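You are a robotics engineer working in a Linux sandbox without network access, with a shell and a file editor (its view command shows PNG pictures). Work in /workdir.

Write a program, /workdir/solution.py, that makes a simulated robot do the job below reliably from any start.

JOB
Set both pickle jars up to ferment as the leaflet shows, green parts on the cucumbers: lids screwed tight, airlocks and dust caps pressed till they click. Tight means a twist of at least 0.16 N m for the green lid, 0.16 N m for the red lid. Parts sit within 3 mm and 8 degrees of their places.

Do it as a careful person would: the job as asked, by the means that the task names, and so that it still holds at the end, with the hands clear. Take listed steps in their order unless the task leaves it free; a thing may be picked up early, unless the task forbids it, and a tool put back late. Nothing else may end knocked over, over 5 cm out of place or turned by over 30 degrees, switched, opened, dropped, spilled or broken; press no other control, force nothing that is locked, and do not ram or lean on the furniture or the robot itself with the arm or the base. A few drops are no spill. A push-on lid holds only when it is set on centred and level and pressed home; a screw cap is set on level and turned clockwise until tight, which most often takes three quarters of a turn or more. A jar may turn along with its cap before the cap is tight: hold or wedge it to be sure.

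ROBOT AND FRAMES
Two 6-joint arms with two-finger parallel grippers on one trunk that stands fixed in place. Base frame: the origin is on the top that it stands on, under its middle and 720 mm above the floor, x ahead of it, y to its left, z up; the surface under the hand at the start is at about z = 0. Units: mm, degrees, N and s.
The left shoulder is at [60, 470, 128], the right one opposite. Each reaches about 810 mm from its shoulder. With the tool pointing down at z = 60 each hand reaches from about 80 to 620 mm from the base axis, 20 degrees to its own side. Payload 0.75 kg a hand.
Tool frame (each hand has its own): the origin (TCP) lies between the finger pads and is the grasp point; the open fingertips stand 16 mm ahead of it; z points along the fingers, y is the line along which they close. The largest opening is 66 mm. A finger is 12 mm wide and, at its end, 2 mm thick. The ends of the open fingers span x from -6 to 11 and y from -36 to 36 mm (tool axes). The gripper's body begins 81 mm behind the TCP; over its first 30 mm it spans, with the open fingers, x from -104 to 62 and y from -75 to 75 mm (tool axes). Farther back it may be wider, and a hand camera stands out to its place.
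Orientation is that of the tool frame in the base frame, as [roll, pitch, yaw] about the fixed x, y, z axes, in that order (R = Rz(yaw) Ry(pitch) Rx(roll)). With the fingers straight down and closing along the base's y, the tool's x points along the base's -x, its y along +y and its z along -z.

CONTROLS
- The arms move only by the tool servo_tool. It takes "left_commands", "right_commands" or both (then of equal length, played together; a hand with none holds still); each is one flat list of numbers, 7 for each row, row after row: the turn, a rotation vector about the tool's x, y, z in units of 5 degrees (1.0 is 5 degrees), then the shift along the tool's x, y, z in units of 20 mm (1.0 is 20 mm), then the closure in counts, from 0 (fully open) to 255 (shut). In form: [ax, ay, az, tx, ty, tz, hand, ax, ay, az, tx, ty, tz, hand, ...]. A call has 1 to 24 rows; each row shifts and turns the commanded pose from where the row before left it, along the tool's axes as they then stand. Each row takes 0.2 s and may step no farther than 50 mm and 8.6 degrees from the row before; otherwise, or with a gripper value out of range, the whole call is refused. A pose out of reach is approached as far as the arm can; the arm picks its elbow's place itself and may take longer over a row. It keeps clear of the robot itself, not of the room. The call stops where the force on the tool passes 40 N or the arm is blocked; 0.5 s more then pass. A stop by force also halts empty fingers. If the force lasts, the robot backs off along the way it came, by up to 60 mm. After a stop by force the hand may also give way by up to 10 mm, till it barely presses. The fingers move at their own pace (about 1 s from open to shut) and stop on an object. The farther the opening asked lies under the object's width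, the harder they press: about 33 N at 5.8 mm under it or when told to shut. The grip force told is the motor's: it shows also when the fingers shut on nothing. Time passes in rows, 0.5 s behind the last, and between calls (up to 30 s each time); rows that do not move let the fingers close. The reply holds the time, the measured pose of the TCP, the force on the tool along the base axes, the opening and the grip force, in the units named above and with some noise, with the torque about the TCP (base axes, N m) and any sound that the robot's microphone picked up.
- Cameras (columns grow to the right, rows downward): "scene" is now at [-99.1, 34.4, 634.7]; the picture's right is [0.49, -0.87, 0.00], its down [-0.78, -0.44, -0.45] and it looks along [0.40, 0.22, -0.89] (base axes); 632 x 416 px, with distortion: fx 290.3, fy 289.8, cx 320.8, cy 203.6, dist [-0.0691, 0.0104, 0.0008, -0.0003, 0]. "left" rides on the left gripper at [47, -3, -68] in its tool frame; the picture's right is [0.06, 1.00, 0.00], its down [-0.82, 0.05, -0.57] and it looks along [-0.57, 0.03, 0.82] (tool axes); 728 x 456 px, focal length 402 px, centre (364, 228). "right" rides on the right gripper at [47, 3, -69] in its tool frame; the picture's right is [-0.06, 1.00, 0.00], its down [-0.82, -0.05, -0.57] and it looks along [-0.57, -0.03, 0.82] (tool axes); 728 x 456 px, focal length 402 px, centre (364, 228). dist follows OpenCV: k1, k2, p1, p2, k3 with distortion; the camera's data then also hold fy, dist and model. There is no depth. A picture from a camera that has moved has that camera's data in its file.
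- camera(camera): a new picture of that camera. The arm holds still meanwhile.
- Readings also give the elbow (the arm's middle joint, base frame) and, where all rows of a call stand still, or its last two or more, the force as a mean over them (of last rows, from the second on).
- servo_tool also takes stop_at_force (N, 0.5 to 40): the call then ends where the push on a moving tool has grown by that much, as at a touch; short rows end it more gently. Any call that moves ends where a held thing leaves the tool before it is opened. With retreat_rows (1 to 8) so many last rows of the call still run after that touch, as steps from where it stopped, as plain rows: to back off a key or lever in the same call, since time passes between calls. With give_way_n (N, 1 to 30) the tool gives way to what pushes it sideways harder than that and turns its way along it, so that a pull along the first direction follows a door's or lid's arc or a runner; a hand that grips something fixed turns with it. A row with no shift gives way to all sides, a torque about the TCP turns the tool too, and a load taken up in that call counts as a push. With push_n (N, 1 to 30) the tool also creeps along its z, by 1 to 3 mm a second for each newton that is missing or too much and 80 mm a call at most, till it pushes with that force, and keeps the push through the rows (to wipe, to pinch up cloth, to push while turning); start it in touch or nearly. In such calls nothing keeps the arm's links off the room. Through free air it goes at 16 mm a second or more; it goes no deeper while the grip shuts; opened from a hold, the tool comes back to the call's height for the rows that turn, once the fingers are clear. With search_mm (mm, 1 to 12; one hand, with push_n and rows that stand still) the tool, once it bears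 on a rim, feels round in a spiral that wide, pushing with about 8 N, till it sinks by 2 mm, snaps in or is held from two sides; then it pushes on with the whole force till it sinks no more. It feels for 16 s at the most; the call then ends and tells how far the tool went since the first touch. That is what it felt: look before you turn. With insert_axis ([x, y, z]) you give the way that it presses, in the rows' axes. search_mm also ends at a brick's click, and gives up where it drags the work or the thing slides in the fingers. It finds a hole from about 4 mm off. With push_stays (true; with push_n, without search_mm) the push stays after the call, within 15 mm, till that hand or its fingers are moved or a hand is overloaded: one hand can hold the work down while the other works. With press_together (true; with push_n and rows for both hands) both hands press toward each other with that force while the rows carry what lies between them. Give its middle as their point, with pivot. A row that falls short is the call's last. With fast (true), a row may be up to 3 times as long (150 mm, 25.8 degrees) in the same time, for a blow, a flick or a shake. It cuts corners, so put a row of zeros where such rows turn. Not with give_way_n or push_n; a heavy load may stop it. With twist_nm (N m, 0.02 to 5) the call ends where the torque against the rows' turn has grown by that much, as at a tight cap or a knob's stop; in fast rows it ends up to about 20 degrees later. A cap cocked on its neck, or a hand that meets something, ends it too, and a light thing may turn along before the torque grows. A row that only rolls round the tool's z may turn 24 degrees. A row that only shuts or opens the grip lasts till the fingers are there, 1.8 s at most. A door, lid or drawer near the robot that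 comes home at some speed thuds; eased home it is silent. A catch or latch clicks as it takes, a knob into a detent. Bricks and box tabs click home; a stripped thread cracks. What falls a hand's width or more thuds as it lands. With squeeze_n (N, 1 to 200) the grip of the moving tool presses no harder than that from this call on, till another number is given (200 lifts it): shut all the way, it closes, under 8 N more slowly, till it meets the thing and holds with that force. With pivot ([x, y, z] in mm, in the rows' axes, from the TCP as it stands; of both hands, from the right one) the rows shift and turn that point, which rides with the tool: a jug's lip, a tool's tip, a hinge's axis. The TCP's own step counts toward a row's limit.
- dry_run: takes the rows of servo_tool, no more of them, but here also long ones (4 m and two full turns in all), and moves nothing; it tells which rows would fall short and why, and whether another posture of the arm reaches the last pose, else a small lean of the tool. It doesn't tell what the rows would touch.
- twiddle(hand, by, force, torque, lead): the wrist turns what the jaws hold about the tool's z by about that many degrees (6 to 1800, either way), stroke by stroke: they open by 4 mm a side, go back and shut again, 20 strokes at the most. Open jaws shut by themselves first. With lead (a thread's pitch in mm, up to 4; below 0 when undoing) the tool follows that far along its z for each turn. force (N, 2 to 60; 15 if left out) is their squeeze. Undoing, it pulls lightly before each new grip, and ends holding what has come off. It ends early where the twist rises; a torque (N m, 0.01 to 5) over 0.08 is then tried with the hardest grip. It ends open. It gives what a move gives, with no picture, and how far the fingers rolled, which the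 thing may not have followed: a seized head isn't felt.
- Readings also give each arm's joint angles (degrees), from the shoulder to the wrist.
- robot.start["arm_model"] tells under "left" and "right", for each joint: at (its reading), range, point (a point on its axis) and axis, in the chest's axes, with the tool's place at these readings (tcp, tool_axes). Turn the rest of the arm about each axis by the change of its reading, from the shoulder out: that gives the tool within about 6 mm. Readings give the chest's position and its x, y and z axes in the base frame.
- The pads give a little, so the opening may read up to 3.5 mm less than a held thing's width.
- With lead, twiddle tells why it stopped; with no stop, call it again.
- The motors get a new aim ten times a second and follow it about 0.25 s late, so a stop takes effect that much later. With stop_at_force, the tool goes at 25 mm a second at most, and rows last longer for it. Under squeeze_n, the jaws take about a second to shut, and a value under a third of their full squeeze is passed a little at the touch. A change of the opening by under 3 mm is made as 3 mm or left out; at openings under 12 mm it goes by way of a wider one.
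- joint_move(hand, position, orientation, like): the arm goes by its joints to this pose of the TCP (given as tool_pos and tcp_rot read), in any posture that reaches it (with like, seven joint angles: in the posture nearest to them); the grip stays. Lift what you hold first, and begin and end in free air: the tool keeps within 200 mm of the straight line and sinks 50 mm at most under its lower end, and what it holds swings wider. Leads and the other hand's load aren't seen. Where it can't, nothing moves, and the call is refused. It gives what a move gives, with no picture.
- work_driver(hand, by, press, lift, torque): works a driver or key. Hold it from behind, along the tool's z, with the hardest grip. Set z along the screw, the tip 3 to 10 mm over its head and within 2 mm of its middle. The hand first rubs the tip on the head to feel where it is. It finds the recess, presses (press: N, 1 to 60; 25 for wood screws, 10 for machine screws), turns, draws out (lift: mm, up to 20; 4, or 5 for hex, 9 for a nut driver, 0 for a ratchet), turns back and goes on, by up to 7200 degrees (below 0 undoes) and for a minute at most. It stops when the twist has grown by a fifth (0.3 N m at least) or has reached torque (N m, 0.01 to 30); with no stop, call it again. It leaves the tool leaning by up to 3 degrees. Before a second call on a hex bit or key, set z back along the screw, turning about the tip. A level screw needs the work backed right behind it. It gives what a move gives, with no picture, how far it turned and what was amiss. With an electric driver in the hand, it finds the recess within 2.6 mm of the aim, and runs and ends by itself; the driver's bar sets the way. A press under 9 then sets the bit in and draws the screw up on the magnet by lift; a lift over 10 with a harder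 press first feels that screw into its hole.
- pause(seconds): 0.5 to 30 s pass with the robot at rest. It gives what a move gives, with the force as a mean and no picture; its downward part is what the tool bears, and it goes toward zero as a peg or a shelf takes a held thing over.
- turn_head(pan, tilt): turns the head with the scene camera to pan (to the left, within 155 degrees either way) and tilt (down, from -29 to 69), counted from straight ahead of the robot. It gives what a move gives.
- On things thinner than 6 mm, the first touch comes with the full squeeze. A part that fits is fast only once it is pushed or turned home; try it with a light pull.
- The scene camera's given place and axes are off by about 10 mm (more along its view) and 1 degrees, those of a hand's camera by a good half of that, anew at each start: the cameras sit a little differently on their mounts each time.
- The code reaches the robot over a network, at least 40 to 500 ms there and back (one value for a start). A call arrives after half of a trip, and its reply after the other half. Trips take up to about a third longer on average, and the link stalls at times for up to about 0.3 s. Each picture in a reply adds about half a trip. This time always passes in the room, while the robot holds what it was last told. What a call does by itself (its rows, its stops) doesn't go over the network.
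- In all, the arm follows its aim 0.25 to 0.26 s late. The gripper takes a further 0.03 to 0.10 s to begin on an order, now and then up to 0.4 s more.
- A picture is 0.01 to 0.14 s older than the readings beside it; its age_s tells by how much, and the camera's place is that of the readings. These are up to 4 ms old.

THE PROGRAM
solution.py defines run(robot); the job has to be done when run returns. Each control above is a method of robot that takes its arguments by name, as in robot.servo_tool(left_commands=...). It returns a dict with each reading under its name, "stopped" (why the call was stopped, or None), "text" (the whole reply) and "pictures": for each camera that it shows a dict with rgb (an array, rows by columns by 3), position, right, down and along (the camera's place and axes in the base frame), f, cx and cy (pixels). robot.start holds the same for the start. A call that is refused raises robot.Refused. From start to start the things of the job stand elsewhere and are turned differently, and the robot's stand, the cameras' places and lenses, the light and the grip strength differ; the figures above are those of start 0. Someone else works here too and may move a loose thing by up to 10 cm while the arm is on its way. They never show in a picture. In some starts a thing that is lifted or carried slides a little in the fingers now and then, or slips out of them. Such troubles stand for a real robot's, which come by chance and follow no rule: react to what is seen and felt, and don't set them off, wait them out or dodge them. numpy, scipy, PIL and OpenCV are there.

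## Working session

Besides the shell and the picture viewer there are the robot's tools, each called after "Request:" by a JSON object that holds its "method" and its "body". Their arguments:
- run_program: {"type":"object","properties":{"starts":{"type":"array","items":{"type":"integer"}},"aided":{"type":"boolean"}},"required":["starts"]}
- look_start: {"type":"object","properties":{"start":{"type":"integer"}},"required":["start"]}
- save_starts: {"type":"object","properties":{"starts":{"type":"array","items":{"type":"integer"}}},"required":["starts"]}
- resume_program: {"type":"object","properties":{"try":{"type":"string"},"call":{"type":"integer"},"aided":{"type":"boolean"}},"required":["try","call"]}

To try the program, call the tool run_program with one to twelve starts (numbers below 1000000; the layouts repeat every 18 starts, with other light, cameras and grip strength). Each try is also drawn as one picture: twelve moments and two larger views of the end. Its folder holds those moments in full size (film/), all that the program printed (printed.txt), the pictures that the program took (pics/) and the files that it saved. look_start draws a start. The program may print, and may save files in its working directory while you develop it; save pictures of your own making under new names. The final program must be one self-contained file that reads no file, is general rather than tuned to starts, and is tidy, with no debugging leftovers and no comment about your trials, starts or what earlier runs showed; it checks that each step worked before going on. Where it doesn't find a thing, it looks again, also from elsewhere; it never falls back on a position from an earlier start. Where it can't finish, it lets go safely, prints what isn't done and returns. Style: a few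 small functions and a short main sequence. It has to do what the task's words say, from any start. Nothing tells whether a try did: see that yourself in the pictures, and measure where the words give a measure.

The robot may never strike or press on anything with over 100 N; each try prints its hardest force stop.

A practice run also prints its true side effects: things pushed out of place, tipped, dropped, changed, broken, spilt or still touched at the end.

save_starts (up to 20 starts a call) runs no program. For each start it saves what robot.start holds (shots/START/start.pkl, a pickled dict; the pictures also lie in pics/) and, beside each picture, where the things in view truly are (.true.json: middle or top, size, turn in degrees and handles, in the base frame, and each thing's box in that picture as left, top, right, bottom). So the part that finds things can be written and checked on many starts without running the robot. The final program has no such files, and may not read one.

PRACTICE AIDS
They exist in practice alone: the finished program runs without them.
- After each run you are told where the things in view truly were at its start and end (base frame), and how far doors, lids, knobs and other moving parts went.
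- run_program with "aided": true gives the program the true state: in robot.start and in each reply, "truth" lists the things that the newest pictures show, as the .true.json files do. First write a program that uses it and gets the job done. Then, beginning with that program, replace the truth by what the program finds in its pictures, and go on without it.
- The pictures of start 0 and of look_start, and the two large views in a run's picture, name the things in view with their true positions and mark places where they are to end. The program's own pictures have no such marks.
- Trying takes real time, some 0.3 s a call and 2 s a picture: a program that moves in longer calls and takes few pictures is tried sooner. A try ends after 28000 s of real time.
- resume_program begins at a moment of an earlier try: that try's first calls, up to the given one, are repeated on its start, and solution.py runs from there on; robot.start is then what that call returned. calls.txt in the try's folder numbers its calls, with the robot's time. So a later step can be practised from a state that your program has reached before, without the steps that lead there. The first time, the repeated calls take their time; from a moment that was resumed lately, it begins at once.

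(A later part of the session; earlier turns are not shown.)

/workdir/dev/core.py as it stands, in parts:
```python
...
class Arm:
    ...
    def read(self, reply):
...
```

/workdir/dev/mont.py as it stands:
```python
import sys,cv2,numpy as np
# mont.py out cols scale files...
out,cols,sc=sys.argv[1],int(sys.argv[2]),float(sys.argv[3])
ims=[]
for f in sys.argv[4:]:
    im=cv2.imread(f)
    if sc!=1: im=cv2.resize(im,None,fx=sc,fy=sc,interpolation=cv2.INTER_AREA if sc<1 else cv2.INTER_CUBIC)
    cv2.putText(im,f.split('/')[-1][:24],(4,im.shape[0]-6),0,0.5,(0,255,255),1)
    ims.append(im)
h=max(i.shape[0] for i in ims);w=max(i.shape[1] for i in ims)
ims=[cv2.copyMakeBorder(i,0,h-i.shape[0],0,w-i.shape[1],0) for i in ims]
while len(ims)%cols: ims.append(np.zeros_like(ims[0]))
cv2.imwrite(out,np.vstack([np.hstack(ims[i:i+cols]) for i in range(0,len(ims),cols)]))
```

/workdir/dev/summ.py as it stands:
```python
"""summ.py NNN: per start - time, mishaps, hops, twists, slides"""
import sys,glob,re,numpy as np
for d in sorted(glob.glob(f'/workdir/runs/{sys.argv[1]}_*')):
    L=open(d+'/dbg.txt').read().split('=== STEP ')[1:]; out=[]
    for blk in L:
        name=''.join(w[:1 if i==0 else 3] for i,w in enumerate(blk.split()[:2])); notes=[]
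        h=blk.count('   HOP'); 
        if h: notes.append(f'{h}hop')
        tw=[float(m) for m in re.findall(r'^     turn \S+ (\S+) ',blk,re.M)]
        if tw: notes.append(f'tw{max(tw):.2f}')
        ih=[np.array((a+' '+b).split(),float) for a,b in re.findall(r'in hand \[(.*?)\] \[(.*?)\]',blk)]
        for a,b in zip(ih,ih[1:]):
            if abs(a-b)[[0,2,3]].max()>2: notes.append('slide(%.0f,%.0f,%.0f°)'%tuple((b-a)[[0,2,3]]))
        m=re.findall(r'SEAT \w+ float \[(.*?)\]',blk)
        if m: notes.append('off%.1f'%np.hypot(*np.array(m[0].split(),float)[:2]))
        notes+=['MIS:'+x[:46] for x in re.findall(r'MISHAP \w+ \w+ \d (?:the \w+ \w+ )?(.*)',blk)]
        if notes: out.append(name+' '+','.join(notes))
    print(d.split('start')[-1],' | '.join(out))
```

```bash
cd /workdir; ls runs/044_start201 | grep -v '^ov'; grep -h "TRUTH" runs/025_start130/dbg.txt | tail -4 | cut -c1-330; python dev/summ.py 044; cat dev/exp3.py | head -80; cat dev/exp2.py
```

```text
calls.txt
dbg.txt
film
film.png
lag.txt
pics
printed.txt
solution.py
state_green_airlock.pkl
state_green_cap.pkl
state_green_float.pkl
state_green_jar.pkl
state_green_lid.pkl
state_green_weight.pkl
state_red_airlock.pkl
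state_red_cap.pkl
state_red_float.pkl
state_red_jar.pkl
state_red_lid.pkl
state_red_weight.pkl
    TRUTH [('jar', [331.0, 240.0, 75.0], -93.0, 0), ('weight', [332.0, 239.0, 114.0], 56.0, 0), ('float', [331.0, 238.0, 182.0], -150.0, 0), ('lid', [331.0, 240.0, 126.0], 116.0, 0), ('airlock', [331.0, 240.0, 166.0], -131.0, 0), ('cap', [331.0, 240.0, 204.0], -121.0, 0)]
    TRUTH [('jar', [331.0, 240.0, 75.0], -93.0, 0), ('weight', [332.0, 239.0, 114.0], 56.0, 0), ('float', [330.0, 238.0, 182.0], -150.0, 0), ('lid', [331.0, 240.0, 126.0], 116.0, 0), ('airlock', [331.0, 240.0, 166.0], -131.0, 0), ('cap', [331.0, 240.0, 203.0], -121.0, 0)]
    TRUTH [('jar', [330.0, 130.0, 75.0], -93.0, 0), ('weight', [330.0, 129.0, 114.0], 36.0, 0), ('float', [330.0, 133.0, 182.0], -70.0, 1), ('lid', [330.0, 130.0, 126.0], -163.0, 0), ('airlock', [330.0, 130.0, 166.0], -70.0, 0), ('cap', [330.0, 130.0, 204.0], -70.0, 0)]
    TRUTH [('jar', [330.0, 130.0, 75.0], -93.0, 0), ('weight', [330.0, 130.0, 114.0], 36.0, 0), ('float', [330.0, 132.0, 182.0], -70.0, 0), ('lid', [330.0, 130.0, 126.0], -162.0, 0), ('airlock', [330.0, 130.0, 166.0], -70.0, 0), ('cap', [330.0, 130.0, 203.0], -69.0, 0)]
200 glid 1hop,tw0.26,slide(0,0,-4°) | rlid 1hop,tw0.30,slide(1,0,-4°) | gflo off0.9 | rflo off1.6 | gcap 27hop,slide(1,0,-4°),slide(1,-1,-8°),slide(6,-2,-8°),slide(1,-0,-7°),slide(1,-0,-6°),slide(1,-2,-6°),slide(1,-1,-5°),slide(0,-1,-5°),slide(-1,-1,-2°),slide(-11,7,54°),slide(0,0,-3°),slide(1,-1,-7°),slide(1,-0,-8°),slide(0,-0,-5°),slide(0,0,-6°),slide(2,2,-6°),slide(1,-1,-4°),MIS:does not go in 1292.7 39.3
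201 gwei slide(0,2,-0°) | glid 1hop,tw0.28,slide(0,0,-4°) | rlid 1hop,tw0.47 | gflo off0.9 | rflo off2.6
202 glid tw0.32 | rlid 1hop,tw0.31,slide(0,-0,-2°) | gflo off0.4 | rflo off1.2 | gcap slide(-0,0,2°) | rcap MIS:lies askew in the fingers 1002.8 39.6
203 glid 1hop,tw0.31,slide(0,0,-4°) | rlid 1hop,tw0.28 | gflo off0.5 | rflo off0.8 | gcap slide(0,-1,-2°)
204 glid 3hop,tw0.30 | rlid tw0.27 | gflo off1.4 | rflo off0.4
205 glid 1hop,tw0.28 | rlid 1hop,tw0.30 | rair 1hop | gflo off3.0 | rflo off1.2 | gcap slide(-0,4,3°)
206 glid 1hop,tw0.30 | rlid 2hop,tw0.34 | gflo off1.1 | rflo off2.5 | rcap 1hop
207 glid tw0.29 | rlid tw0.64 | gflo off1.7 | rflo off2.4
208 glid 1hop,tw0.29 | rlid 1hop,tw0.29 | gflo off1.6 | rflo off1.5 | gcap 6hop,slide(1,-1,-7°),slide(1,-1,-6°),slide(1,0,-6°),slide(1,-0,-5°),slide(1,-0,-5°)
209 glid 16hop,tw0.42,slide(0,-0,-3°),slide(-1,0,7°),MIS:does not go in 564.5 57.2 | rlid tw0.28 | gflo off0.8 | rflo off0.5
210 glid 21hop,tw0.34,slide(-2,-1,3°),MIS:does not go in 513.9 57.1 | rlid tw0.44 | gflo off0.5 | rflo off0.4 | gcap slide(1,-1,-3°)
211 glid tw0.29 | rlid 1hop,tw0.38 | gflo off2.9 | rflo off0.5 | rcap 1hop,slide(1,1,-6°)
import pickle, dbg2, core, time
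from core import *
from exp2 import load
def drop(b,part,at,heading,lean,pick_lean=0):
    """test only: takes a part and lets it fall from a tilted hand"""
    arm=b.arm; old=part.pose
    L=core.LEANS
    try:
        if pick_lean: core.LEANS=(pick_lean,)
        pick(b,part,0); core.LEANS=L
        b.go(pointing(at,heading,lean)@frame(-TIP))
    except Failed as e:
        log('drop failed',e)
    core.LEANS=L
    arm.grip(66); b.held=None; part.pose=old
    arm.move(raised(arm.pose,min(80,arm.headroom(arm.pose)))); log('DROPPED',part.name); scene(b)
def deep(robot):
    b,P=load(robot,'025_start134/state_green_float.pkl'); arm=b.arm; arm.limits[4,0]=15
    b.wood=None
    drop(b,P['green float'],(300,400,60),-10,42)
    save(b,'green float'); print(fit_part(b,P['green float']))
    drop(b,P['red float'],(280,0,70),-40,42)
    save(b,'red float'); print(fit_part(b,P['red float']))
def deep2(robot):
    b,P=load(robot,'025_start134/state_green_float.pkl'); arm=b.arm; arm.limits[4,0]=15
    drop(b,P['green float'],(290,420,55),-10,-42)
    save(b,'green float'); print(fit_part(b,P['green float']))
    drop(b,P['red float'],(280,0,55),30,45)
    save(b,'red float'); print(fit_part(b,P['red float']))
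def air(robot):
    b,P=load(robot,'025_start134/state_green_airlock.pkl'); arm=b.arm; arm.limits[4,0]=15
    drop(b,P['green airlock'],(290,430,120),-10,8)
    save(b,'green airlock'); print(fit_part(b,P['green airlock']))
    drop(b,P['red airlock'],(290,-60,120),-60,-5)
    save(b,'red airlock'); print(fit_part(b,P['red airlock']))
def inv1(robot):
    b,P=load(robot,'025_start134/state_green_float.pkl'); arm=b.arm; arm.limits[4,0]=15
    drop(b,P['green cap'],(310,400,105),100,-75,42)
    save(b,'green cap'); print(fit_part(b,P['green cap']))
def inv2(robot):
    b,P=load(robot,'025_start134/state_green_float.pkl'); arm=b.arm; arm.limits[4,0]=15
    drop(b,P['green float'],(330,370,95),100,-90,42)
    save(b,'green float'); print(fit_part(b,P['green float']))
    drop(b,P['green cap'],(310,400,105),100,-75,42)
    save(b,'green cap'); print(fit_part(b,P['green cap']))
def neck(robot):
    b,P=load(robot,'025_start134/state_green_jar.pkl'); arm=b.arm; arm.limits[4,0]=15
    part=P['green jar']
    grip=inv(part.pose)@b.choose(list(grasps(part,arm.bearing(part.middle))),70,[part])
    b.go(part.pose@grip@frame((0,0,-50))); b.see(part); goal=part.pose@grip
    arm.settle(raised(goal,22),0.6,TIP); arm.grip(0); log('neck grip',arm.opening)
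    b.held,b.in_hand,b.taken_at=part,inv(goal)@part.pose,part.pose
    arm.move(raised(goal,22+35),8); scene(b)
    recover(b); scene(b)
    save(b,'green jar'); print(fit_part(b,part))
    drop(b,P['green weight'],(265,255,150),-10,10)
    save(b,'green weight'); print(fit_part(b,P['green weight']))
def wei(robot):
    b,P=load(robot,'025_start134/state_green_jar.pkl'); arm=b.arm; arm.limits[4,0]=15
    print(fit_part(b,P['green jar']))
    jar=P['green jar']; w=P['green weight']; see=b.see; n=[0]
    def biased(t,rise=0):
        see(t,rise)
        if t is jar and n[0]<2: t.pose=frame([(1.5,1.5,0),(-2,1,0)][n[0]])@t.pose; n[0]+=1
    b.see=biased
    fob=core.find_on_base
    def f(b,p,h):
        hover(b,place_of(b,p,105),55); see(jar,1.5); fob(b,p,h)
    core.find_on_base=f
    print(fit_part(b,w))
import pickle, dbg2
from core import *
def load(robot, path):
    b=pickle.load(open('/workdir/runs/'+path,'rb')); b.robot=b.arm.robot=robot; b.arm.reply=robot.start
    if not hasattr(b,'fixtures'): b.fixtures=[(*b.arm.shoulder[:2],*ARM_FOOT),(298,461,*SOCKET),(298,-90,*SOCKET)]
    return b,{p.name:p for p in b.parts}
def hook(arm, goal, tip, depth, tilt=10):
    for back, height, t in ((2, 5.5, 1), (2, 3, 1), (2, 0.5, 1), (0.5, -1, 1), (-1, -2, 0.8), (-1, -3, 0.4), (0, -4, 0)):
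        pose=raised(goal, depth + height) @ frame(tip) @ frame((back,0,0), (0, -tilt*t, 0)) @ frame(-tip)
        if height>5: arm.settle(pose,0.8,tip)
        else: arm.move(pose, 4, rest=2)
        log("     k", height, gap(arm.pose @ frame(tip), goal @ frame(tip))[:3].round(1), arm.push, arm.reply['left_ft_force'][:2])
def capexp(robot):
    b,P=load(robot,'020_start1/state_green_cap.pkl'); arm=b.arm
    part=P['green cap']; spec=PARTS['cap']; base=base_of(b,part)
    hover(b, place_of(b, part, spec.entry), 55); b.see(base,1.5)
    pick(b,part,0)
    seat, depth = place_of(b, part, spec.seat), spec.entry - spec.seat
    tool=pointing((0,0,0),arm.bearing(seat[:3,3])); seat=frame(seat[:3,3],(0,0,turn_of(tool@b.in_hand)[2]))
    b.go(raised(seat @ inv(b.in_hand), depth + 16))
    save(b,'hover')
    for dx,dy in [(0,0),(1.2,0),(-1.2,0),(0,1.2),(0,-1.2),(1.2,1.2),(-1.2,-1.2),(-1.2,1.2),(1.2,-1.2),(0,2.2),(0,0)]:
        pic=b.see_held(); tip=b.in_hand[:3,3]
        old=base.pose; b.measure(base,[pic],shifts(2,0.5),(2,2,0.01,0.01,0.01,0.01)); new=base.pose; base.pose=old
        goal=frame(gap(new,old)[:3])@seat@inv(b.in_hand)@frame((dx,dy,0))
        log('TRIAL',dx,dy)
        hook(arm,goal,tip,depth)
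        met=lower(arm,goal,tip,depth-4,-7)
        log('RESULT',dx,dy,met)
        arm.move(raised(goal, depth + 14), 4)
def capexp2(robot):
    b,P=load(robot,'020_start1/state_green_cap.pkl'); arm=b.arm
    part=P['green cap']; spec=PARTS['cap']; base=base_of(b,part)
    hover(b, place_of(b, part, spec.entry), 55); b.see(base,1.5)
    pick(b,part,0)
    seat, depth = place_of(b, part, spec.seat), spec.entry - spec.seat
    tool=pointing((0,0,0),arm.bearing(seat[:3,3])); seat=frame(seat[:3,3],(0,0,turn_of(tool@b.in_hand)[2]))
    b.go(raised(seat @ inv(b.in_hand), depth + 16))
    for tilt in (7,0,10):
      for dx,dy in [(0,0),(0.8,0),(1.6,0),(0.8,1),(0.8,-1),(0,1),(0,-1),(-0.8,0)] if tilt else [(0,0)]*4:
        pic=b.see_held(); tip=b.in_hand[:3,3]
        old=base.pose; b.measure(base,[pic],shifts(3,0.5),(2,2,0.01,0.01,0.01,0.01)); new=base.pose; base.pose=old
        level=frame(gap(new,old)[:3])@seat@inv(b.in_hand)
        goal=level@frame(tip)@frame((dx,dy,0),(0,-tilt,0))@frame(-tip)
        log('TRIAL',tilt,dx,dy)
        arm.settle(raised(goal,depth+7),0.6,tip)
        met=lower(arm,goal,tip,depth+7,-7)
        log('RESULT',tilt,dx,dy,round(met,1),'at',(inv(level@frame(tip))@arm.pose@frame(tip))[:2,3].round(1))
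        arm.move(raised(level, depth + 14), 4)
```

```bash
cd /workdir; for s in 209 210; do echo "#### $s"; awk '/=== STEP.*green lid/,/=== STEP.*red lid/' runs/044_start$s/dbg.txt | grep -v "^     turn\|measure\|around\|FOUND" | awk '/^     h /{last=$0; next} /HOP/{print last, $0; next} /settle/{next} {print}' | cut -c1-140 | head -64; done
```

```text
#### 209
=== STEP green lid time 316.5
   AT green jar [324.45 241.4   22.38] 0.8
PICK green lid heading 15.0 tilt 0.0 own 0.0 room 18.0
   AT green lid [220.12 346.86  12.26] 0.99
  gripped 57.2 28.7 [-0.1  0.4 -0.5  0.1  0.2 -0.2]
   in hand [ 2.44  0.02 18.17] [  0.    0.1 -57.3] 57.2
   in hand [ 2.48 -0.01 18.09] [ -0.1   0.2 -57.3] 57.2
     h 5.8 [0.2 1.  7.8] 5.87    HOP 0 7.7930030986744185
   in hand [ 2.49 -0.03 18.07] [ -0.1   0.2 -57.3] 57.2
     h 5.8 [ 0.5 -0.1  7.5] 6.86    HOP 1 7.515389982202905
   in hand [ 2.53 -0.03 18.06] [ -0.3   0.3 -57.3] 57.2
     h 4.0 [ 0.8 -0.6  7.5] 10.13    HOP 2 7.478154752924169
   in hand [ 2.63 -0.04 18.06] [ -1.1   0.3 -57.3] 57.2
     h 4.0 [ 1.  -0.4  7.5] 11.5    HOP 3 7.541879583652772
   in hand [ 2.72 -0.05 18.06] [ -1.7   0.4 -57.3] 57.2
     h 5.8 [1.  0.3 7.4] 8.88    HOP 4 7.446282760721147
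   in hand [ 2.74 -0.06 18.03] [ -1.7   0.4 -57.3] 57.2
     h 4.0 [ 0.2 -0.5  6.9] 10.5    HOP 5 6.88914890975596
   in hand [ 3.15 -0.1  17.99] [ -4.4   0.8 -57.1] 57.2
     h 5.8 [ 0.1 -0.5  7.3] 8.49    HOP 6 7.306389819364256
   in hand [ 3.21 -0.11 17.92] [ -4.5   0.8 -57.1] 57.2
     h 5.8 [-0.  -0.5  7.6] 8.16    HOP 7 7.591914862689492
   in hand [ 3.21 -0.09 17.96] [ -4.7   0.8 -57.1] 57.2
     h 4.0 [ 0.2 -0.6  7.5] 12.09    HOP 8 7.484822486925211
   in hand [ 3.32 -0.1  17.96] [ -5.3   0.9 -57. ] 57.2
     h 4.0 [-0.2 -0.3  7.6] 7.0    HOP 9 7.5722532259945865
   in hand [ 3.38 -0.12 17.89] [ -5.4   0.9 -57. ] 57.2
     h 5.8 [-0.4  0.4  7.8] 6.42    HOP 10 7.761643340556958
   in hand [ 3.38 -0.11 17.9 ] [ -5.4   0.9 -57. ] 57.2
     h 5.8 [ 0.  -0.7  7.4] 5.58    HOP 11 7.424206892540312
   in hand [ 3.38 -0.1  17.91] [ -5.3   0.9 -57. ] 57.2
     h 5.8 [-0.3 -0.2  7.8] 8.49    HOP 12 7.818861863203679
   in hand [ 3.43 -0.11 17.85] [ -5.5   0.9 -57. ] 57.2
     h 4.0 [-0.2 -0.6  7.3] 11.27    HOP 13 7.256597715051612
   in hand [ 3.58 -0.11 17.93] [ -6.8   1.1 -56.9] 57.2
     h 4.0 [-0.3 -0.6  7.3] 10.47    HOP 14 7.3077580648647995
   in hand [ 3.63 -0.12 17.85] [ -6.9   1.1 -56.9] 57.2
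     h 5.8 [-1.1 -0.3  7.7] 7.02    HOP 15 7.663138305790227
MISHAP green lid 0 the green lid does not go in 564.5 57.2
   in hand [ 3.72 -0.12 17.77] [ -7.2   1.1 -56.8] 57.2
   AT green jar [325.78 240.18  22.36] 0.77
PICK green lid heading -45.0 tilt 0.0 own 0.0 room 10.0
   AT green lid [217.37 347.4   12.31] 0.98
  gripped 57.0 29.0 [-0.3 -1.1 -0.8  0.1  0.1 -0. ]
   in hand [ 2.8   0.04 17.86] [  0.   -0.  -57.3] 57.0
   in hand [ 2.82  0.03 17.83] [ -0.   -0.  -57.3] 57.0
   AT green lid [325.46 239.8  119.89] 0.96
  SEAT green lid [-0.3 -0.4  0.  -0.   0.   0.1]
   AT green lid [325.01 239.85 119.87] 0.98
   HALFDIFF [-0.13  0.18]
   AT green lid [324.48 240.31 116.29] 0.96
   HALFDIFF [-0.33  0.12]
   AT green lid [325.18 240.13 114.65] 0.96
  SEAT green lid [-0.6 -0.1  0.3 -0.   0.   0.1]
=== STEP red lid time 857.5
#### 210
=== STEP green lid time 312.4
   AT green jar [331.31 251.48  22.24] 0.74
PICK green lid heading 15.0 tilt 0.0 own 0.0 room 19.0
   AT green lid [225.4  353.45  10.8 ] 0.99
  gripped 57.1 30.6 [ 1.4  0.1  0.5  0.1 -0.1  0.2]
   in hand [ 3.87 -0.07 17.88] [ -0.7   0.2 -57.3] 57.1
   in hand [ 3.87 -0.1  17.84] [ -0.7   0.3 -57.3] 57.1
     h 5.8 [0.6 0.2 7.1] 6.17    HOP 0 7.110902231795265
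   in hand [ 3.9  -0.1  17.83] [ -0.9   0.3 -57.3] 57.1
     h 4.0 [ 1.1 -0.8  6.3] 8.15    HOP 1 6.299444933723635
   in hand [ 3.93 -0.1  17.72] [ -0.5   0.3 -57.3] 57.1
     h 5.8 [ 0.6 -0.2  7.1] 7.45    HOP 2 7.092934326197437
   in hand [ 3.83 -0.09 17.86] [ -0.6   0.3 -57.3] 57.1
     h 5.8 [ 0.5 -0.5  6.9] 10.51    HOP 3 6.929214760706316
   in hand [ 3.97 -0.12 17.76] [ -1.2   0.4 -57.3] 57.1
     h 4.0 [ 1.7 -0.6  6.7] 9.89    HOP 4 6.665426088919318
   in hand [ 3.95 -0.12 17.77] [ -1.2   0.4 -57.3] 57.1
     h 4.0 [ 0.7 -0.4  6.9] 13.38    HOP 5 6.921465249101615
   in hand [ 4.08 -0.12 17.7 ] [ -2.    0.5 -57.3] 57.1
     h 5.8 [ 0.6 -0.3  7. ] 9.79    HOP 6 7.01761559135457
   in hand [ 4.04 -0.13 17.73] [ -2.    0.5 -57.3] 57.1
     h 4.0 [ 1.1 -0.3  6.6] 11.29    HOP 7 6.62897260247756
   in hand [ 4.12 -0.13 17.67] [ -2.8   0.5 -57.2] 57.1
     h 5.8 [ 0.2 -0.3  7.2] 7.75    HOP 8 7.162137823168763
   in hand [ 4.17 -0.14 17.62] [ -3.    0.5 -57.2] 57.1
     h 4.0 [ 1.1 -0.8  7. ] 11.07    HOP 9 6.998365875586003
   in hand [ 4.2  -0.14 17.58] [ -3.    0.5 -57.2] 57.1
     h 5.8 [0.3 0.4 7.3] 6.95    HOP 10 7.334018882342704
   in hand [ 4.15 -0.12 17.62] [ -3.1   0.5 -57.2] 57.1
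     h 4.0 [0.6 0.1 7.2] 8.22    HOP 11 7.190785062276049
   in hand [ 4.13 -0.14 17.63] [ -3.1   0.5 -57.2] 57.1
     h 4.0 [ 1.7 -0.2  7.1] 10.03    HOP 12 7.116094808095127
   in hand [ 4.14 -0.15 17.61] [ -3.    0.6 -57.2] 57.1
     h 4.0 [ 0.6 -0.8  7.3] 8.5    HOP 13 7.2991163438787225
   in hand [ 4.16 -0.15 17.63] [ -3.6   0.6 -57.2] 57.1
     h 5.8 [ 0.5 -0.7  7. ] 6.37    HOP 14 7.032231381055539
   in hand [ 4.13 -0.16 17.65] [ -3.6   0.6 -57.2] 57.1
     h 5.8 [ 0.1 -1.1  7.2] 7.56    HOP 15 7.2079084757522764
MISHAP green lid 0 the green lid does not go in 513.9 57.1
   in hand [ 4.17 -0.15 17.59] [ -3.7   0.6 -57.2] 57.1
   AT green jar [331.96 250.65  21.88] 0.74
PICK green lid heading 15.0 tilt 0.0 own 0.0 room 18.0
   AT green lid [226.15 353.55  10.82] 0.99
  gripped 57.8 30.9 [-0.4 -0.1 -1.2  0.2  0.2 -0.3]
   in hand [ 2.51 -0.08 16.83] [ -0.3   0.3 -57.3] 57.8
   in hand [ 2.6  -0.11 16.7 ] [ -0.5   0.3 -57.3] 57.8
     h 5.8 [1.1 0.3 7.6] 9.44    HOP 0 7.645224901718976
   in hand [ 2.61 -0.1  16.72] [ -0.8   0.3 -57.3] 57.8
     h 4.0 [ 1.3 -0.3  7.5] 10.49    HOP 1 7.479594782280643
   in hand [ 2.64 -0.12 16.64] [ -0.8   0.4 -57.3] 57.8
     h 4.0 [ 0.9 -0.4  7.1] 9.7    HOP 2 7.124819086806724
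   in hand [ 2.75 -0.09 16.57] [ -1.6   0.2 -57.3] 57.8
     h 5.8 [ 0.1 -0.1  7.3] 6.58    HOP 3 7.303467913198446
   in hand [ 2.8  -0.09 16.52] [ -1.8   0.2 -57.3] 57.8
     h 4.0 [ 1.1 -0.2  5.1] 6.55    HOP 4 5.062260392466143
   in hand [ 2.75 -0.04 16.34] [ -1.9  -0.3 -57.3] 57.8
   AT green lid [332.68 250.73 118.98] 0.92
  SEAT green lid [ 0.7  0.1 -0.4 -0.   0.   0.1]
   AT green lid [332.25 251.51 119.08] 0.99
   HALFDIFF [-0.45 -0.02]
   AT green lid [332.07 252.27 115.98] 0.96
   HALFDIFF [-0.38 -0.12]
   AT green lid [332.12 251.59 114.47] 0.97
  SEAT green lid [ 0.2  0.9  0.6  0.   0.  -0. ]
```

```bash
cd /workdir; cat > /tmp/lid.py <<'E'
import sys,glob,re,numpy as np
np.set_printoptions(precision=1,suppress=True,linewidth=220)
for d in sorted(glob.glob(f'/workdir/runs/{sys.argv[1]}_*')):
    T=open(d+'/dbg.txt').read()
    for col in ('green','red'):
        jars=[np.array(m.split(),float) for m in re.findall(rf'AT {col} jar \[(.*?)\]',T)][1:]
        blk=T.split(f'=== STEP {col} lid')[1].split('=== STEP')[0]
        lids=[np.array(m.split(),float) for m in re.findall(rf'AT {col} lid \[(.*?)\]',blk)]
        lids=[l for l in lids if l[2]>100]
        ref=np.mean(lids[:1],0)
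        b=np.arctan2(ref[1]-470,ref[0]-60); R=np.array([[np.cos(b),np.sin(b)],[-np.sin(b),np.cos(b)]])
        lines=blk.split('\n'); land=[]
        for i,l in enumerate(lines):
            if l.startswith('     h ') and not lines[i+1].startswith('     h '):
                v=np.array(re.search(r'\[(.*?)\]',l).group(1).split(),float); land.append(np.r_[R@v[:2],v[2]])
        print(d[-3:],col[0],'jars-lid(rad,tan)',*[R@(j-ref)[:2] for j in jars],'hops',blk.count('HOP'),'land',*land[:3])
E
python /tmp/lid.py 044
```

```text
Traceback (most recent call last):
  File "/tmp/lid.py", line 16, in <module>
    print(d[-3:],col[0],'jars-lid(rad,tan)',*[R@(j-ref)[:2] for j in jars],'hops',blk.count('HOP'),'land',*land[:3])
                                                 ~^~~~
ValueError: operands could not be broadcast together with shapes (6,) (3,) 
```

```bash
cd /workdir; sed -i "s/AT {col} jar/ AT {col} jar/; s/AT {col} lid/ AT {col} lid/" /tmp/lid.py; python /tmp/lid.py 044 | sed 's/\[ */[/g; s/  */ /g' | cut -c1-200
```

```text
200 g jars-lid(rad,tan) [0.3 -0.8] [0.3 -0.9] [0.5 -0.8] hops 1 land [1.4 0.2 6.5] [-0.2 0.7 -0.5]
200 r jars-lid(rad,tan) [0.8 0.2] [0.8 0.4] [1.4 0. ] hops 1 land [1.6 0.1 6.4] [-0.8 0.1 -0.6]
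201 g jars-lid(rad,tan) [0.2 -0.5] [0.4 -0.4] [0.5 -0.5] hops 1 land [1.5 0.3 6.3] [0.9 1.3 -0.3]
201 r jars-lid(rad,tan) [-0.1 -0.3] [-0.4 -0.5] [-0.7 -0.2] hops 1 land [1. -1.1 7.2] [0.9 -0.1 -0.4]
202 g jars-lid(rad,tan) [-0.7 -0.1] [-0.6 -0. ] [-0.5 -0.2] hops 0 land [0.5 0.5 -0.1]
202 r jars-lid(rad,tan) [-0.4 -0.2] [-0.2 -0.2] [-0.2 0.1] hops 1 land [1.6 0. 7.5] [1. 0.4 0.1]
203 g jars-lid(rad,tan) [0.7 0.1] [0.5 0.1] [0.8 -0.1] hops 1 land [0.6 0.2 5.9] [-0.2 0.4 -0.4]
203 r jars-lid(rad,tan) [1.4 -0.5] [1.2 -0.2] [0.1 0.1] hops 1 land [1. -0.2 7.7] [0.5 0.4 0.1]
204 g jars-lid(rad,tan) [0.3 -0.5] [0.5 -0.5] [0.3 -0.6] hops 3 land [1.1 -0. 7.7] [0.2 -0.7 7.7] [0.7 -0.2 7.5]
204 r jars-lid(rad,tan) [2. -0.7] [1.9 -0.9] [1.1 -0.3] hops 0 land [0.4 0.3 0.1]
205 g jars-lid(rad,tan) [-0.3 0.8] [-0.4 0.9] [-0.4 0.9] hops 1 land [1.6 0.2 7. ] [1.3 -0.3 -0.5]
205 r jars-lid(rad,tan) [0.4 0.7] [0.4 0.6] [0.1 0.1] hops 1 land [1.8 -0.3 7.3] [0.6 0.6 -0.2]
206 g jars-lid(rad,tan) [-0.3 0.2] [-0.3 0. ] [0.1 0.1] hops 1 land [0.7 0.2 7.6] [0.8 -0.4 -0.1]
206 r jars-lid(rad,tan) [-0.8 -0.7] [-0.7 -0.7] [-0.7 -0.3] hops 2 land [2.2 0.2 7.7] [0.2 -0. 7.2] [0.2 0.5 0.3]
207 g jars-lid(rad,tan) [-0.5 -0. ] [-0.4 0. ] [-0.6 0. ] hops 0 land [0.6 -0.1 -0.7]
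207 r jars-lid(rad,tan) [-0. -0.5] [0.2 -0.3] [0.1 -0.1] hops 0 land [0.3 -0.1 0.2]
208 g jars-lid(rad,tan) [0.3 -0.3] [0.1 -0.2] [0.3 -0.2] hops 1 land [0.5 -0.3 7.5] [0.4 0.3 -0.1]
208 r jars-lid(rad,tan) [-0. 0.8] [-0.2 0.7] [-0.7 0.3] hops 1 land [1.6 -0.1 7.5] [1.5 -0.3 -0. ]
209 g jars-lid(rad,tan) [-2. 0.6] [-2. 0.6] [-1.8 0.5] [-0. 0.5] hops 16 land [-0.5 0.9 7.8] [0.4 0.3 7.5] [1. 0.1 7.5]
209 r jars-lid(rad,tan) [-0.8 2.1] [-0.7 2.3] [0.3 1.1] hops 0 land [-0.6 -0.8 -0.1]
210 g jars-lid(rad,tan) [-1.3 -0. ] [-1.5 0. ] [-1.5 -0.3] [-0.5 -0.5] hops 21 land [0.3 0.5 7.1] [1.4 0.1 6.3] [0.6 0.2 7.1]
210 r jars-lid(rad,tan) [0.5 -0.4] [0.5 -0.4] [-0.2 -0.4] hops 0 land [0.4 0. -0.5]
211 g jars-lid(rad,tan) [0.3 0.1] [-0. 0.2] [0.4 -0. ] hops 0 land [-0.6 -0.4 -0.3]
211 r jars-lid(rad,tan) [-0.7 0. ] [-0.4 -0.1] [-0.3 -0.1] hops 1 land [1.2 -0.3 7.4] [0.9 -0.2 -0.4]
```

```bash
cd /workdir; ls runs/044_start209 | grep -n "past" | head -12; awk '/=== STEP.*green lid/,/=== STEP.*red lid/' runs/044_start209/dbg.txt | grep around | head -4; awk '/=== STEP.*green lid/,/=== STEP.*red lid/' runs/044_start209/dbg.txt | sed -n 8,40p | cut -c1-120; python dev/mont.py /tmp/m.jpg 2 0.8 runs/044_start209/ov025* runs/044_start209/ov029* runs/044_start200/$(ls runs/044_start200 | grep green_cap_held | sed -n 2p) runs/044_start200/$(ls runs/044_start200 | grep green_cap_held | sed -n 9p)
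```

```text
10:ov005_stand_past.jpg
16:ov011_stand_past.jpg
22:ov017_green_jar_past.jpg
28:ov023_red_jar_past.jpg
34:ov029_green_jar_past.jpg
36:ov031_green_jar_past.jpg
38:ov033_green_jar_past.jpg
40:ov035_green_jar_past.jpg
42:ov037_green_jar_past.jpg
44:ov039_green_jar_past.jpg
46:ov041_green_jar_past.jpg
48:ov043_green_jar_past.jpg
   around [('stand', 0.76), ('jar', 0.2)]
   around [('stand', 0.81), ('jar', 0.16)]
   around [('stand', 0.76), ('jar', 0.12)]
   around [('stand', 0.8), ('jar', 0.12)]
   settle 2 [ 0.01 -0.28  0.5  -0.1  -0.2   0.17]
  gripped 57.2 28.7 [-0.1  0.4 -0.5  0.1  0.2 -0.2]
   measure green lid [ 0.13  0.47  0.13  0.01  0.16 -0.04] [0.95]
   measure green lid [ 0.13  0.47  0.14  0.01  0.16 -0.04] [0.96]
   in hand [ 2.44  0.02 18.17] [  0.    0.1 -57.3] 57.2
   measure green lid [-0.05  0.01  0.08  0.    0.12 -0.04] [0.98]
   measure green lid [-0.03 -0.01  0.05 -0.02  0.07 -0.03] [0.98]
   in hand [ 2.48 -0.01 18.09] [ -0.1   0.2 -57.3] 57.2
   around [('stand', 0.76), ('jar', 0.2)]
   settle 4 [-0.43 -0.63 -0.5   0.01  0.14  0.06]
     h 13.2 [-0.6 -0.9 13.7] 1.49
     h 11.3 [-1.   0.6 11.4] 1.73
     h 9.5 [-0.6  0.3 11.1] 0.33
     h 7.7 [-0.3  0.3  9. ] 1.66
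     h 5.8 [0.2 1.  7.8] 5.87
   HOP 0 7.7930030986744185
   measure green lid [-0.02 -0.    0.02 -0.01  0.04 -0.03] [0.98]
   measure green lid [ 0.07 -0.08 -0.12 -0.21 -0.21 -0.03] [0.99]
   in hand [ 2.49 -0.03 18.07] [ -0.1   0.2 -57.3] 57.2
   around [('stand', 0.81), ('jar', 0.16)]
   settle 2 [ 0.33  0.01 -0.05 -0.06 -0.1   0.2 ]
     h 13.2 [ 1.4 -0.1 13.8] 0.89
     h 11.3 [ 0.9 -0.5 11.8] 1.89
     h 9.5 [ 0.9 -0.4 10.4] 1.81
     h 7.7 [0.6 0.6 8.3] 1.82
     h 5.8 [ 0.5 -0.1  7.5] 6.86
   HOP 1 7.515389982202905
   measure green lid [-0.03  0.02  0.01  0.13  0.21 -0.03] [0.98]
   measure green lid [ 0.1  -0.08 -0.19 -0.14 -0.12 -0.03] [1.]
   in hand [ 2.53 -0.03 18.06] [ -0.3   0.3 -57.3] 57.2
   around [('stand', 0.76), ('jar', 0.12)]
   settle 6 [-0.04  0.41 -0.88  0.02  0.19  0.13]
     h 13.2 [ 0.3 -0.2 14.3] 1.08
```

View /tmp/m.jpg

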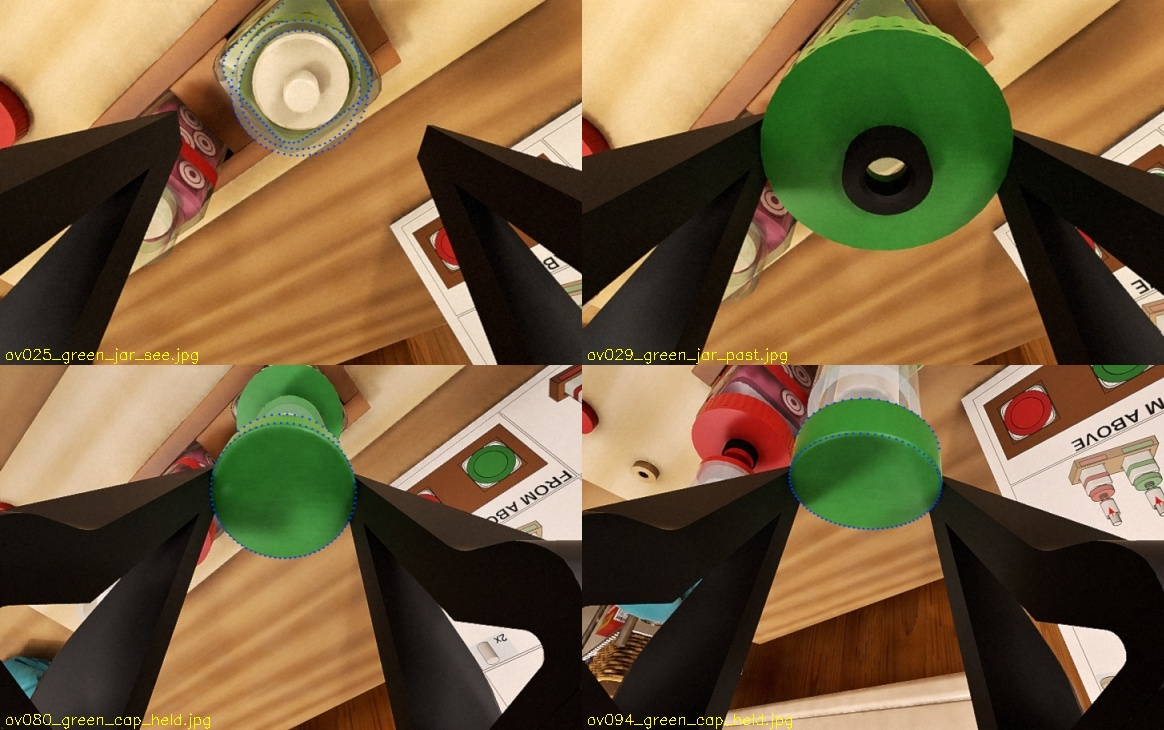

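```bash
cd /workdir; for s in 200 208; do echo "#### $s"; awk '/=== STEP.*green cap/,/=== STEP.*red cap/' runs/044_start$s/dbg.txt | grep -v "^     turn\|measure green cap\|FOUND\|press" | awk '/^     h /{last=$0; next} /HOP|levelled/{print ih, m, last, $1,$2; next} /settle/{next} /in hand/{ih=$0; next} /measure/{m=$0; next} /around/{next} {print}' | sed 's/  */ /g; s/measure green airlock/M/; s/in hand//' | cut -c1-150 | head -50; done; echo; echo "### 202"; awk '/=== STEP.*red cap/,/XXX/' runs/044_start202/dbg.txt | grep -v "FOUND\|press" | head -24 | cut -c1-120
```

```text
#### 200
=== STEP green cap time 1027.0
 AT green airlock [327.33 232.44 128.51] 0.95
PICK green cap heading -15.0 tilt 0.0 own 0.0 room 22.0
 AT green cap [221.08 428.43 13.2 ] 0.95
 gripped 39.4 32.9 [-0.3 -0. -1.3 -0.1 0.3 -0.1]
  [ 2.78 0.01 16.67] [ 2.3 0. -57.2] 39.4 M [ 0.88 0.1 0. -0. -0. -0.01] [0.84] h 5.2 [ 0.5 -0.8 6.6] 7.39 HOP 0
  [ 3.36 0.02 16.88] [ -1.3 -0.1 -57.3] 39.4 M [-0.52 -0.01 -0. -0. -0. -0. ] [0.83] h 3.5 [ 0.6 -1.1 6.7] 8.74 HOP 1
  [ 4.4 -0.02 15.85] [ -9. -0.4 -56.6] 39.4 M [ 0.22 -0.15 0. -0. -0. -0.01] [0.69] h 8.8 [-0. 0.2 9.7] 5.82 HOP 2
  [ 4.36 -0.05 15.88] [ -9.1 -0.5 -56.6] 39.4 M [ 3.57 -1.74 0. -0. 0. 0.02] [0.53] h 7.0 [ 0.6 -0.7 8.6] 6.02 HOP 3
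  [ 4.47 0.03 16.98] [-10.8 -0.4 -56.3] 39.4 M [ 0.12 -2.69 0. 0. -0. 0. ] [0.53] h 5.2 [ 0.4 -0.3 7.8] 5.9 HOP 4
  [ 4.62 0.02 16.85] [-11.5 -0.4 -56.1] 39.4 M [ 0.28 1.22 -0. 0. -0. -0. ] [0.53] h 3.5 [ 0.9 -1. 6.2] 6.6 HOP 5
  [10.53 0.01 14.51] [-19.5 -0.9 -53.9] 39.4 M [ 0.01 -1. -0. 0. -0. -0. ] [0.56] h 3.5 [ 0.9 -0.8 6.5] 8.63 HOP 6
  [11.57 0.06 14.05] [-26.9 -0.8 -50.6] 39.4 M [ 2.47 -2.38 -0. -0. -0. 0. ] [0.36] h 3.5 [ 1.4 -1.1 7.5] 6.45 HOP 7
  [12.18 0.01 13.75] [-32.4 -0.8 -47.2] 39.4 M [-1.04 2.86 -0. -0. 0. -0.01] [0.42] h 5.2 [ 1.2 -0.5 7. ] 5.64 HOP 8
  [13.35 0.13 11.71] [-38.6 -0.8 -42.3] 39.4 M [-1.72 2.83 0. -0. 0. 0.01] [0.41] h 5.2 [ 1.4 -1.2 8.1] 6.67 HOP 9
  [14.01 0.19 10.72] [-43.6 -1. -37.1] 39.4 M [-1.97 2.99 0. 0. 0. 0. ] [0.36] h 1.8 [ 1.1 -1. 6.7] 9.59 HOP 10
  [14.46 0.17 9.69] [-48.7 -1. -30.2] 39.4 M [-2.73 3.67 -0. -0. -0. -0.03] [0.29] h 1.8 [-22.7 -18.4 6.4] 12.99 HOP 11
  [13.39 0.19 8.81] [-51.1 -3. -25.7] 39.3 M [-3.13 2.94 -0. -0. -0. 0. ] [0.36] h 8.8 [-13.2 -17.3 19.9] 0.24 HOP 12
  [13.65 0.27 8.46] [-51.1 -3.4 -25.6] 39.3 M [-3.3 3.75 -0. -0. -0. 0. ] [0.47] h 8.8 [-12. -16.5 16.6] 0.08 HOP 13
  [12.7 -0.26 10.37] [-51.1 -3.5 -25.6] 39.3 M [-3.55 3.75 -0. -0. 0. -0. ] [0.42] h 8.8 [-12.7 -15.9 17.9] 0.81 HOP 14
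  [13.49 0.22 8.79] [-51.1 -3.4 -25.6] 39.3 M [-3.13 3.38 0. 0. -0. -0.01] [0.44] h 8.8 [-12.3 -17.6 19.7] 0.92 HOP 15
MISHAP green cap 0 the green cap does not go in 1292.7 39.3
 AT green airlock [327.04 231.52 128.54] 0.97
PICK green cap heading -15.0 tilt 0.0 own 0.0 room 25.0
 AT green cap [222.53 427.79 12.99] 0.94
 gripped 39.9 32.7 [-0.7 -0.1 -0.6 0.1 0.2 0.4]
  [ 2.19 -0. 17.4 ] [ 2.3 0. -57.3] 39.9 M [ 0.34 0.16 0. -0. -0. 0. ] [0.77] h 5.2 [ 0.7 -0.4 7. ] 6.19 HOP 0
  [ 2.59 0.02 17.52] [ -0.9 -0.1 -57.3] 39.9 M [ 0.08 0.22 -0. -0. -0. 0. ] [0.74] h 5.2 [ 0.4 -0.3 6.7] 6.95 HOP 1
  [ 2.75 -0.01 17.29] [ -1.3 -0.1 -57.3] 39.9 M [ 0.01 -0.27 0. -0. -0. -0. ] [0.72] h 5.2 [ 0.2 -0.6 6.9] 6.99 HOP 2
  [ 3.49 -0.03 16.49] [ -8.5 -0.5 -56.7] 39.9 M [-0.18 -0.09 0. -0. -0. -0.03] [0.74] h 5.2 [ 0.2 -0.1 9.4] 6.32 HOP 3
  [ 3.52 0. 16.71] [ -9.6 -0.7 -56.5] 39.9 M [ 3.03 -2.98 -0. -0. 0. -0. ] [0.64] h 5.2 [ 0.8 -1. 7. ] 6.69 HOP 4
  [ 4.4 0.05 16.53] [-17.5 -1.3 -54.5] 39.9 M [ 0.86 -0.75 -0. -0. 0. -0.01] [0.58] h 5.2 [ 0.3 -1. 7.7] 7.61 HOP 5
  [ 4.8 0.15 16.5 ] [-22.4 -1.7 -52.7] 39.8 M [-1.29 2.31 0. -0. 0. -0.01] [0.51] h 5.2 [ 1. -1. 8.1] 7.52 HOP 6
  [ 4.82 0.18 16.72] [-28.7 -1.5 -49.5] 39.6 M [ 0.15 0.05 0. 0. 0. -0.03] [0.77] h 7.0 [ 1.2 -1. 8.7] 7.09 HOP 7
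  [ 4.89 0.14 17.02] [-29. -1.9 -49.4] 39.6 M [-3.03 2.09 0. -0. 0. 0.03] [0.97] h 7.0 [ 1.2 -0.2 9.6] 7.09 HOP 8
  [ 6.56 0.14 19.2 ] [-34.8 -1.2 -45.5] 39.4 M [ 2.89 -2.19 0. -0. 0. -0.01] [0.83] h 5.2 [ 0.8 -0.5 7.3] 7.34 HOP 9
  [ 7.14 0.26 18.18] [-38.7 -1.5 -42.2] 39.4 M [-2.54 2.14 0. -0. 0. 0.06] [0.96] h 7.0 [ 1.5 -0.3 8.3] 6.09 HOP 10
  [ 7.3 0.21 17.91] [-40.7 -1.4 -40.3] 39.4 M [-0.34 0.23 0. -0. 0. 0.06] [0.92] h -1.8 [ 0.3 -1. 1.2] 7.2 levelled [-0.5
 AT green cap [327.12 232.43 200.58] 0.91
 SEAT green cap [ 0.1 -0. 1. -0. -0. -0. ]
 AT green cap [327.17 232.06 200.11] 0.98
 HEARD snap
 AT green cap [327.25 231.9 198.77] 0.94
 SEAT green cap [ 0.2 -0.5 0.2 -0. -0. -0. ]
=== STEP red cap time 1648.2
#### 208
=== STEP green cap time 934.5
 AT green airlock [328.71 243.65 128.13] 0.93
PICK green cap heading -15.0 tilt 0.0 own 0.0 room 18.0
 AT green cap [217.73 435.13 11.88] 0.96
 gripped 39.5 33.0 [ 0.4 -0. -0.4 0.1 0.3 0.1]
  [ 3.28 -0.02 17.16] [ 0.1 -0.1 -57.3] 39.5 M [ 0.16 0.18 0. -0. -0. -0.01] [0.74] h 5.2 [ 0.9 -0.5 7.5] 6.64 HOP 0
  [ 4.35 -0.01 16.56] [ -7. -0.3 -56.9] 39.5 M [-0.09 0.05 -0. -0. -0. -0. ] [0.74] h 7.0 [ 0.7 -0.6 9.3] 7.12 HOP 1
  [ 4.46 0.06 16.95] [ -8. 0.1 -56.7] 39.5 M [-0.14 0.02 0. 0. -0. -0.02] [0.84] h 7.0 [ 0.8 -0.8 7.5] 6.49 HOP 2
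  [ 5.64 0.01 16.33] [-14.5 -0.5 -55.4] 39.5 M [ 3.5 -1.58 -0. 0. -0. -0.01] [0.5] h 5.2 [ 0. -0.7 8.2] 7.08 HOP 3
  [ 6.38 0.09 16.68] [-20.7 -0.9 -53.4] 39.5 M [ 2.81 -1.71 -0. 0. -0. 0. ] [0.62] h 5.2 [ 0.5 -0.6 7.8] 6.42 HOP 4
  [ 7.18 0.16 16.31] [-25.7 -1.2 -51.2] 39.5 M [-0.59 0.4 -0. 0. -0. 0.02] [0.78] h 5.2 [ 1.2 -1. 7.2] 6.0 HOP 5
  [ 7.92 0.18 15.9 ] [-30.8 -1.3 -48.3] 39.5 M [-2.99 1.55 -0. -0. 0. -0.01] [0.97] h -1.8 [ 1.4 -1.1 1.3] 6.82 levelled [
 AT green cap [328.8 243.71 199.15] 0.87
 SEAT green cap [ 0.9 -0.4 0. -0. -0. -0. ]
 AT green cap [328.68 243.91 199.81] 0.96
 HEARD snap
 AT green cap [328.63 243.78 198.01] 0.9
 SEAT green cap [ 0.8 -0.4 -0.1 -0. -0. -0. ]
=== STEP red cap time 1091.6

### 202
=== STEP red cap time 980.7
   measure red airlock [ 0.03 -0.17  0.3   0.   -0.   -0.1 ] [0.87]
   AT red airlock [320.64 122.46 128.  ] 0.87
PICK red cap heading -75.0 tilt 0.0 own 0.0 room 25.0
   measure red cap [ 0.1   0.33  0.48 -0.   -0.   -0.02] [0.81]
   AT red cap [206.59 -68.68  12.21] 0.81
   settle 4 [-0.08 -0.34 -1.31 -0.1  -0.    0.03]
   settle 7 [ 0.47  0.54 -0.74  0.13 -0.13 -0.12]
  gripped 39.6 26.7 [ 5.5  1.4 -1.4 -0.3 -0.   0.7]
   measure red cap [ 2.14  2.24  0.49  0.07 -0.04  0.  ] [0.17]
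   measure red cap [ 0.15  1.05  1.66  2.98  0.66 -0.01] [0.21]
MISHAP red cap 0 the red cap lies askew in the fingers 1002.8 39.6
   measure red cap [ 2.96  0.42  0.36 -0.09 -0.02 -0.  ] [0.18]
   measure red cap [  1.36  -4.91 -11.6   -5.8   -1.51  -0.02] [0.2]
   settle 4 [-0.09 -0.32  0.5   0.   -0.05 -0.07]
     h 33.1 [ 0.2 -0.5 33.3] 0.34
     h 31.2 [-0.1  0.4 34.3] -1.16
     h 29.4 [ 0.1 -0.4 32.9] 1.52
     h 27.5 [ 0.8 -0.3 31. ] 1.49
     h 25.6 [ 0.7  0.6 26. ] 0.73
     h 23.8 [-0.9 -0.2 27.5] -0.85
     h 21.9 [ 0.5 -0.4 26.1] 1.33
     h 20.0 [ 0.7 -0.7 23.1] 1.62
     h 18.1 [ 0.5 -0.6 21.1] 1.71
```

```bash
cd /workdir; cat > /tmp/low.py <<'E'
import sys,glob,re,numpy as np,collections
np.set_printoptions(precision=2,suppress=True,linewidth=220)
D=collections.defaultdict(list)
for d in sorted(glob.glob(f'/workdir/runs/{sys.argv[1]}_*')):
    T=open(d+'/dbg.txt').read()
    for blk in T.split('=== STEP ')[1:]:
        col,kind=blk.split()[:2]
        b=np.arctan2((240 if col=='green' else 130)-470,330-60); R=np.array([[np.cos(b),np.sin(b)],[-np.sin(b),np.cos(b)]])
        runs=[];cur=[]
        for l in blk.split('MISHAP')[0].split('SEAT')[0].split('\n'):
            if l.startswith('     h '):
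                v=np.array(re.search(r'\[(.*?)\]',l).group(1).split(),float); cur.append(np.r_[R@v[:2],v[2]-float(l.split()[1])])
            elif cur: runs.append(cur); cur=[]
        for k,r in enumerate(runs[:3]):
            for i,v in enumerate(r[:5]): D[kind,min(k,1),i].append(v)
for kind in ('lid','airlock','cap'):
  for k in (0,1):
    print(kind,k,len(D[kind,k,0]))
    for i in range(5):
        a=np.array(D[kind,k,i])
        if len(a)>3: print('   ',i,a.mean(0),a.std(0))
E
python /tmp/low.py 044; python dev/summ.py 025 | cut -c1-260
```

```text
lid 0 24
    0 [0.22 0.01 0.67] [0.5  0.43 0.81]
    1 [0.25 0.27 0.63] [0.57 0.44 1.14]
    2 [0.01 0.13 0.7 ] [0.56 0.5  0.9 ]
    3 [ 0.37 -0.07  0.76] [0.47 0.41 0.83]
    4 [ 0.64 -0.04  1.55] [0.6  0.47 0.51]
lid 1 21
    0 [0.48 0.05 0.34] [0.5  0.52 0.82]
    1 [ 0.28 -0.04  0.24] [0.52 0.39 0.75]
    2 [ 0.31 -0.25  0.59] [0.43 0.52 1.12]
    3 [0.24 0.09 0.67] [0.42 0.52 0.85]
    4 [0.37 0.01 0.93] [0.31 0.39 1.07]
airlock 0 24
    0 [0.63 0.06 0.53] [0.58 0.54 0.62]
    1 [ 0.2  -0.07  0.23] [0.56 0.52 1.19]
    2 [ 0.01 -0.05  0.64] [0.47 0.58 0.72]
    3 [0.24 0.03 0.31] [0.58 0.6  1.07]
    4 [0.2  0.09 0.63] [0.7  0.43 0.69]
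airlock 1 1
cap 0 23
    0 [0.27 0.2  0.1 ] [0.52 0.5  0.88]
    1 [ 0.07  0.03 -0.05] [0.46 0.4  0.79]
    2 [-0.03  0.04  0.07] [0.41 0.35 0.69]
    3 [-0.03 -0.05  0.59] [0.41 0.41 0.82]
    4 [ 0.14 -0.02  0.45] [0.51 0.28 1.38]
cap 1 6
    0 [0.37 0.21 0.08] [0.28 0.64 0.91]
    1 [-0.05 -0.29 -0.45] [0.32 0.43 1.09]
    2 [0.05 0.07 0.18] [0.47 0.24 0.68]
    3 [0.62 0.14 0.56] [0.4  0.38 0.9 ]
105 gjar MIS:is not where it should be 72.5 66.0 | glid 2hop,tw0.29 | rlid tw0.34 | gflo off0.1 | rflo slide(-0,-2,9°),slide(-0,1,-3°),off0.8 | rcap slide(0,-1,-4°)
120 glid 1hop,tw0.33 | rlid tw0.28 | gflo off0.5 | rflo off1.0
130 glid tw0.44 | rlid tw0.44 | gflo off1.7 | rflo off1.7 | gcap slide(-0,0,3°)
131 rjar MIS:is not where it should be 129.1 64.7 | gwei slide(0,9,-1°) | glid 4hop,tw0.48 | rlid 1hop,tw0.28,slide(1,0,-4°) | gflo off1.0 | rflo off0.9 | gcap slide(-0,0,2°) | rcap 1hop,slide(1,-0,-6°)
132 glid 1hop,tw0.48 | rlid tw0.33 | gflo off1.4 | rflo MIS:stopped in row 22 (left hand): the held thing ,MIS:does not sit on its place 880.2 65.8,MIS:does not sit on its place 941.4 65.8,MIS:does not sit on its place 1003.3 65.8,MIS:does not sit on its place
133 glid tw0.29 | rlid tw0.39 | gflo off1.6 | rflo off1.0
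134 glid tw0.42 | rlid tw0.30 | gflo MIS:stopped in row 6 (left hand): the held thing l,MIS:stopped in row 7 (left hand): the held thing l,MIS:a pose is out of reach 825.0 65.8,MIS:stopped in row 5 (left hand): the held thing l,MIS:a pose is out of reach 918.0
135 glid 1hop,tw0.29 | rlid 1hop,tw0.32,slide(0,0,-3°) | gflo off0.1 | rflo off1.6 | rcap 1hop,slide(2,-1,-12°)
136 glid 1hop,tw0.30 | rlid tw0.46 | gflo off1.1 | rflo off0.6,MIS:is not in the fingers 959.3 0.0
137 rjar MIS:is not where it should be 126.7 64.8 | glid tw0.31 | rlid tw0.28 | gflo off1.4 | rflo off3.4
138 glid 1hop,tw0.52,slide(0,2,0°) | rlid 1hop,tw0.31,slide(0,0,-2°) | gflo off0.6 | rflo off0.9
139 gjar MIS:is not where it should be 67.6 66.0 | glid tw0.37 | rlid tw0.30 | gflo off0.3 | rflo off1.3 | gcap 1hop,slide(0,-1,-3°),slide(1,-0,-6°)
```

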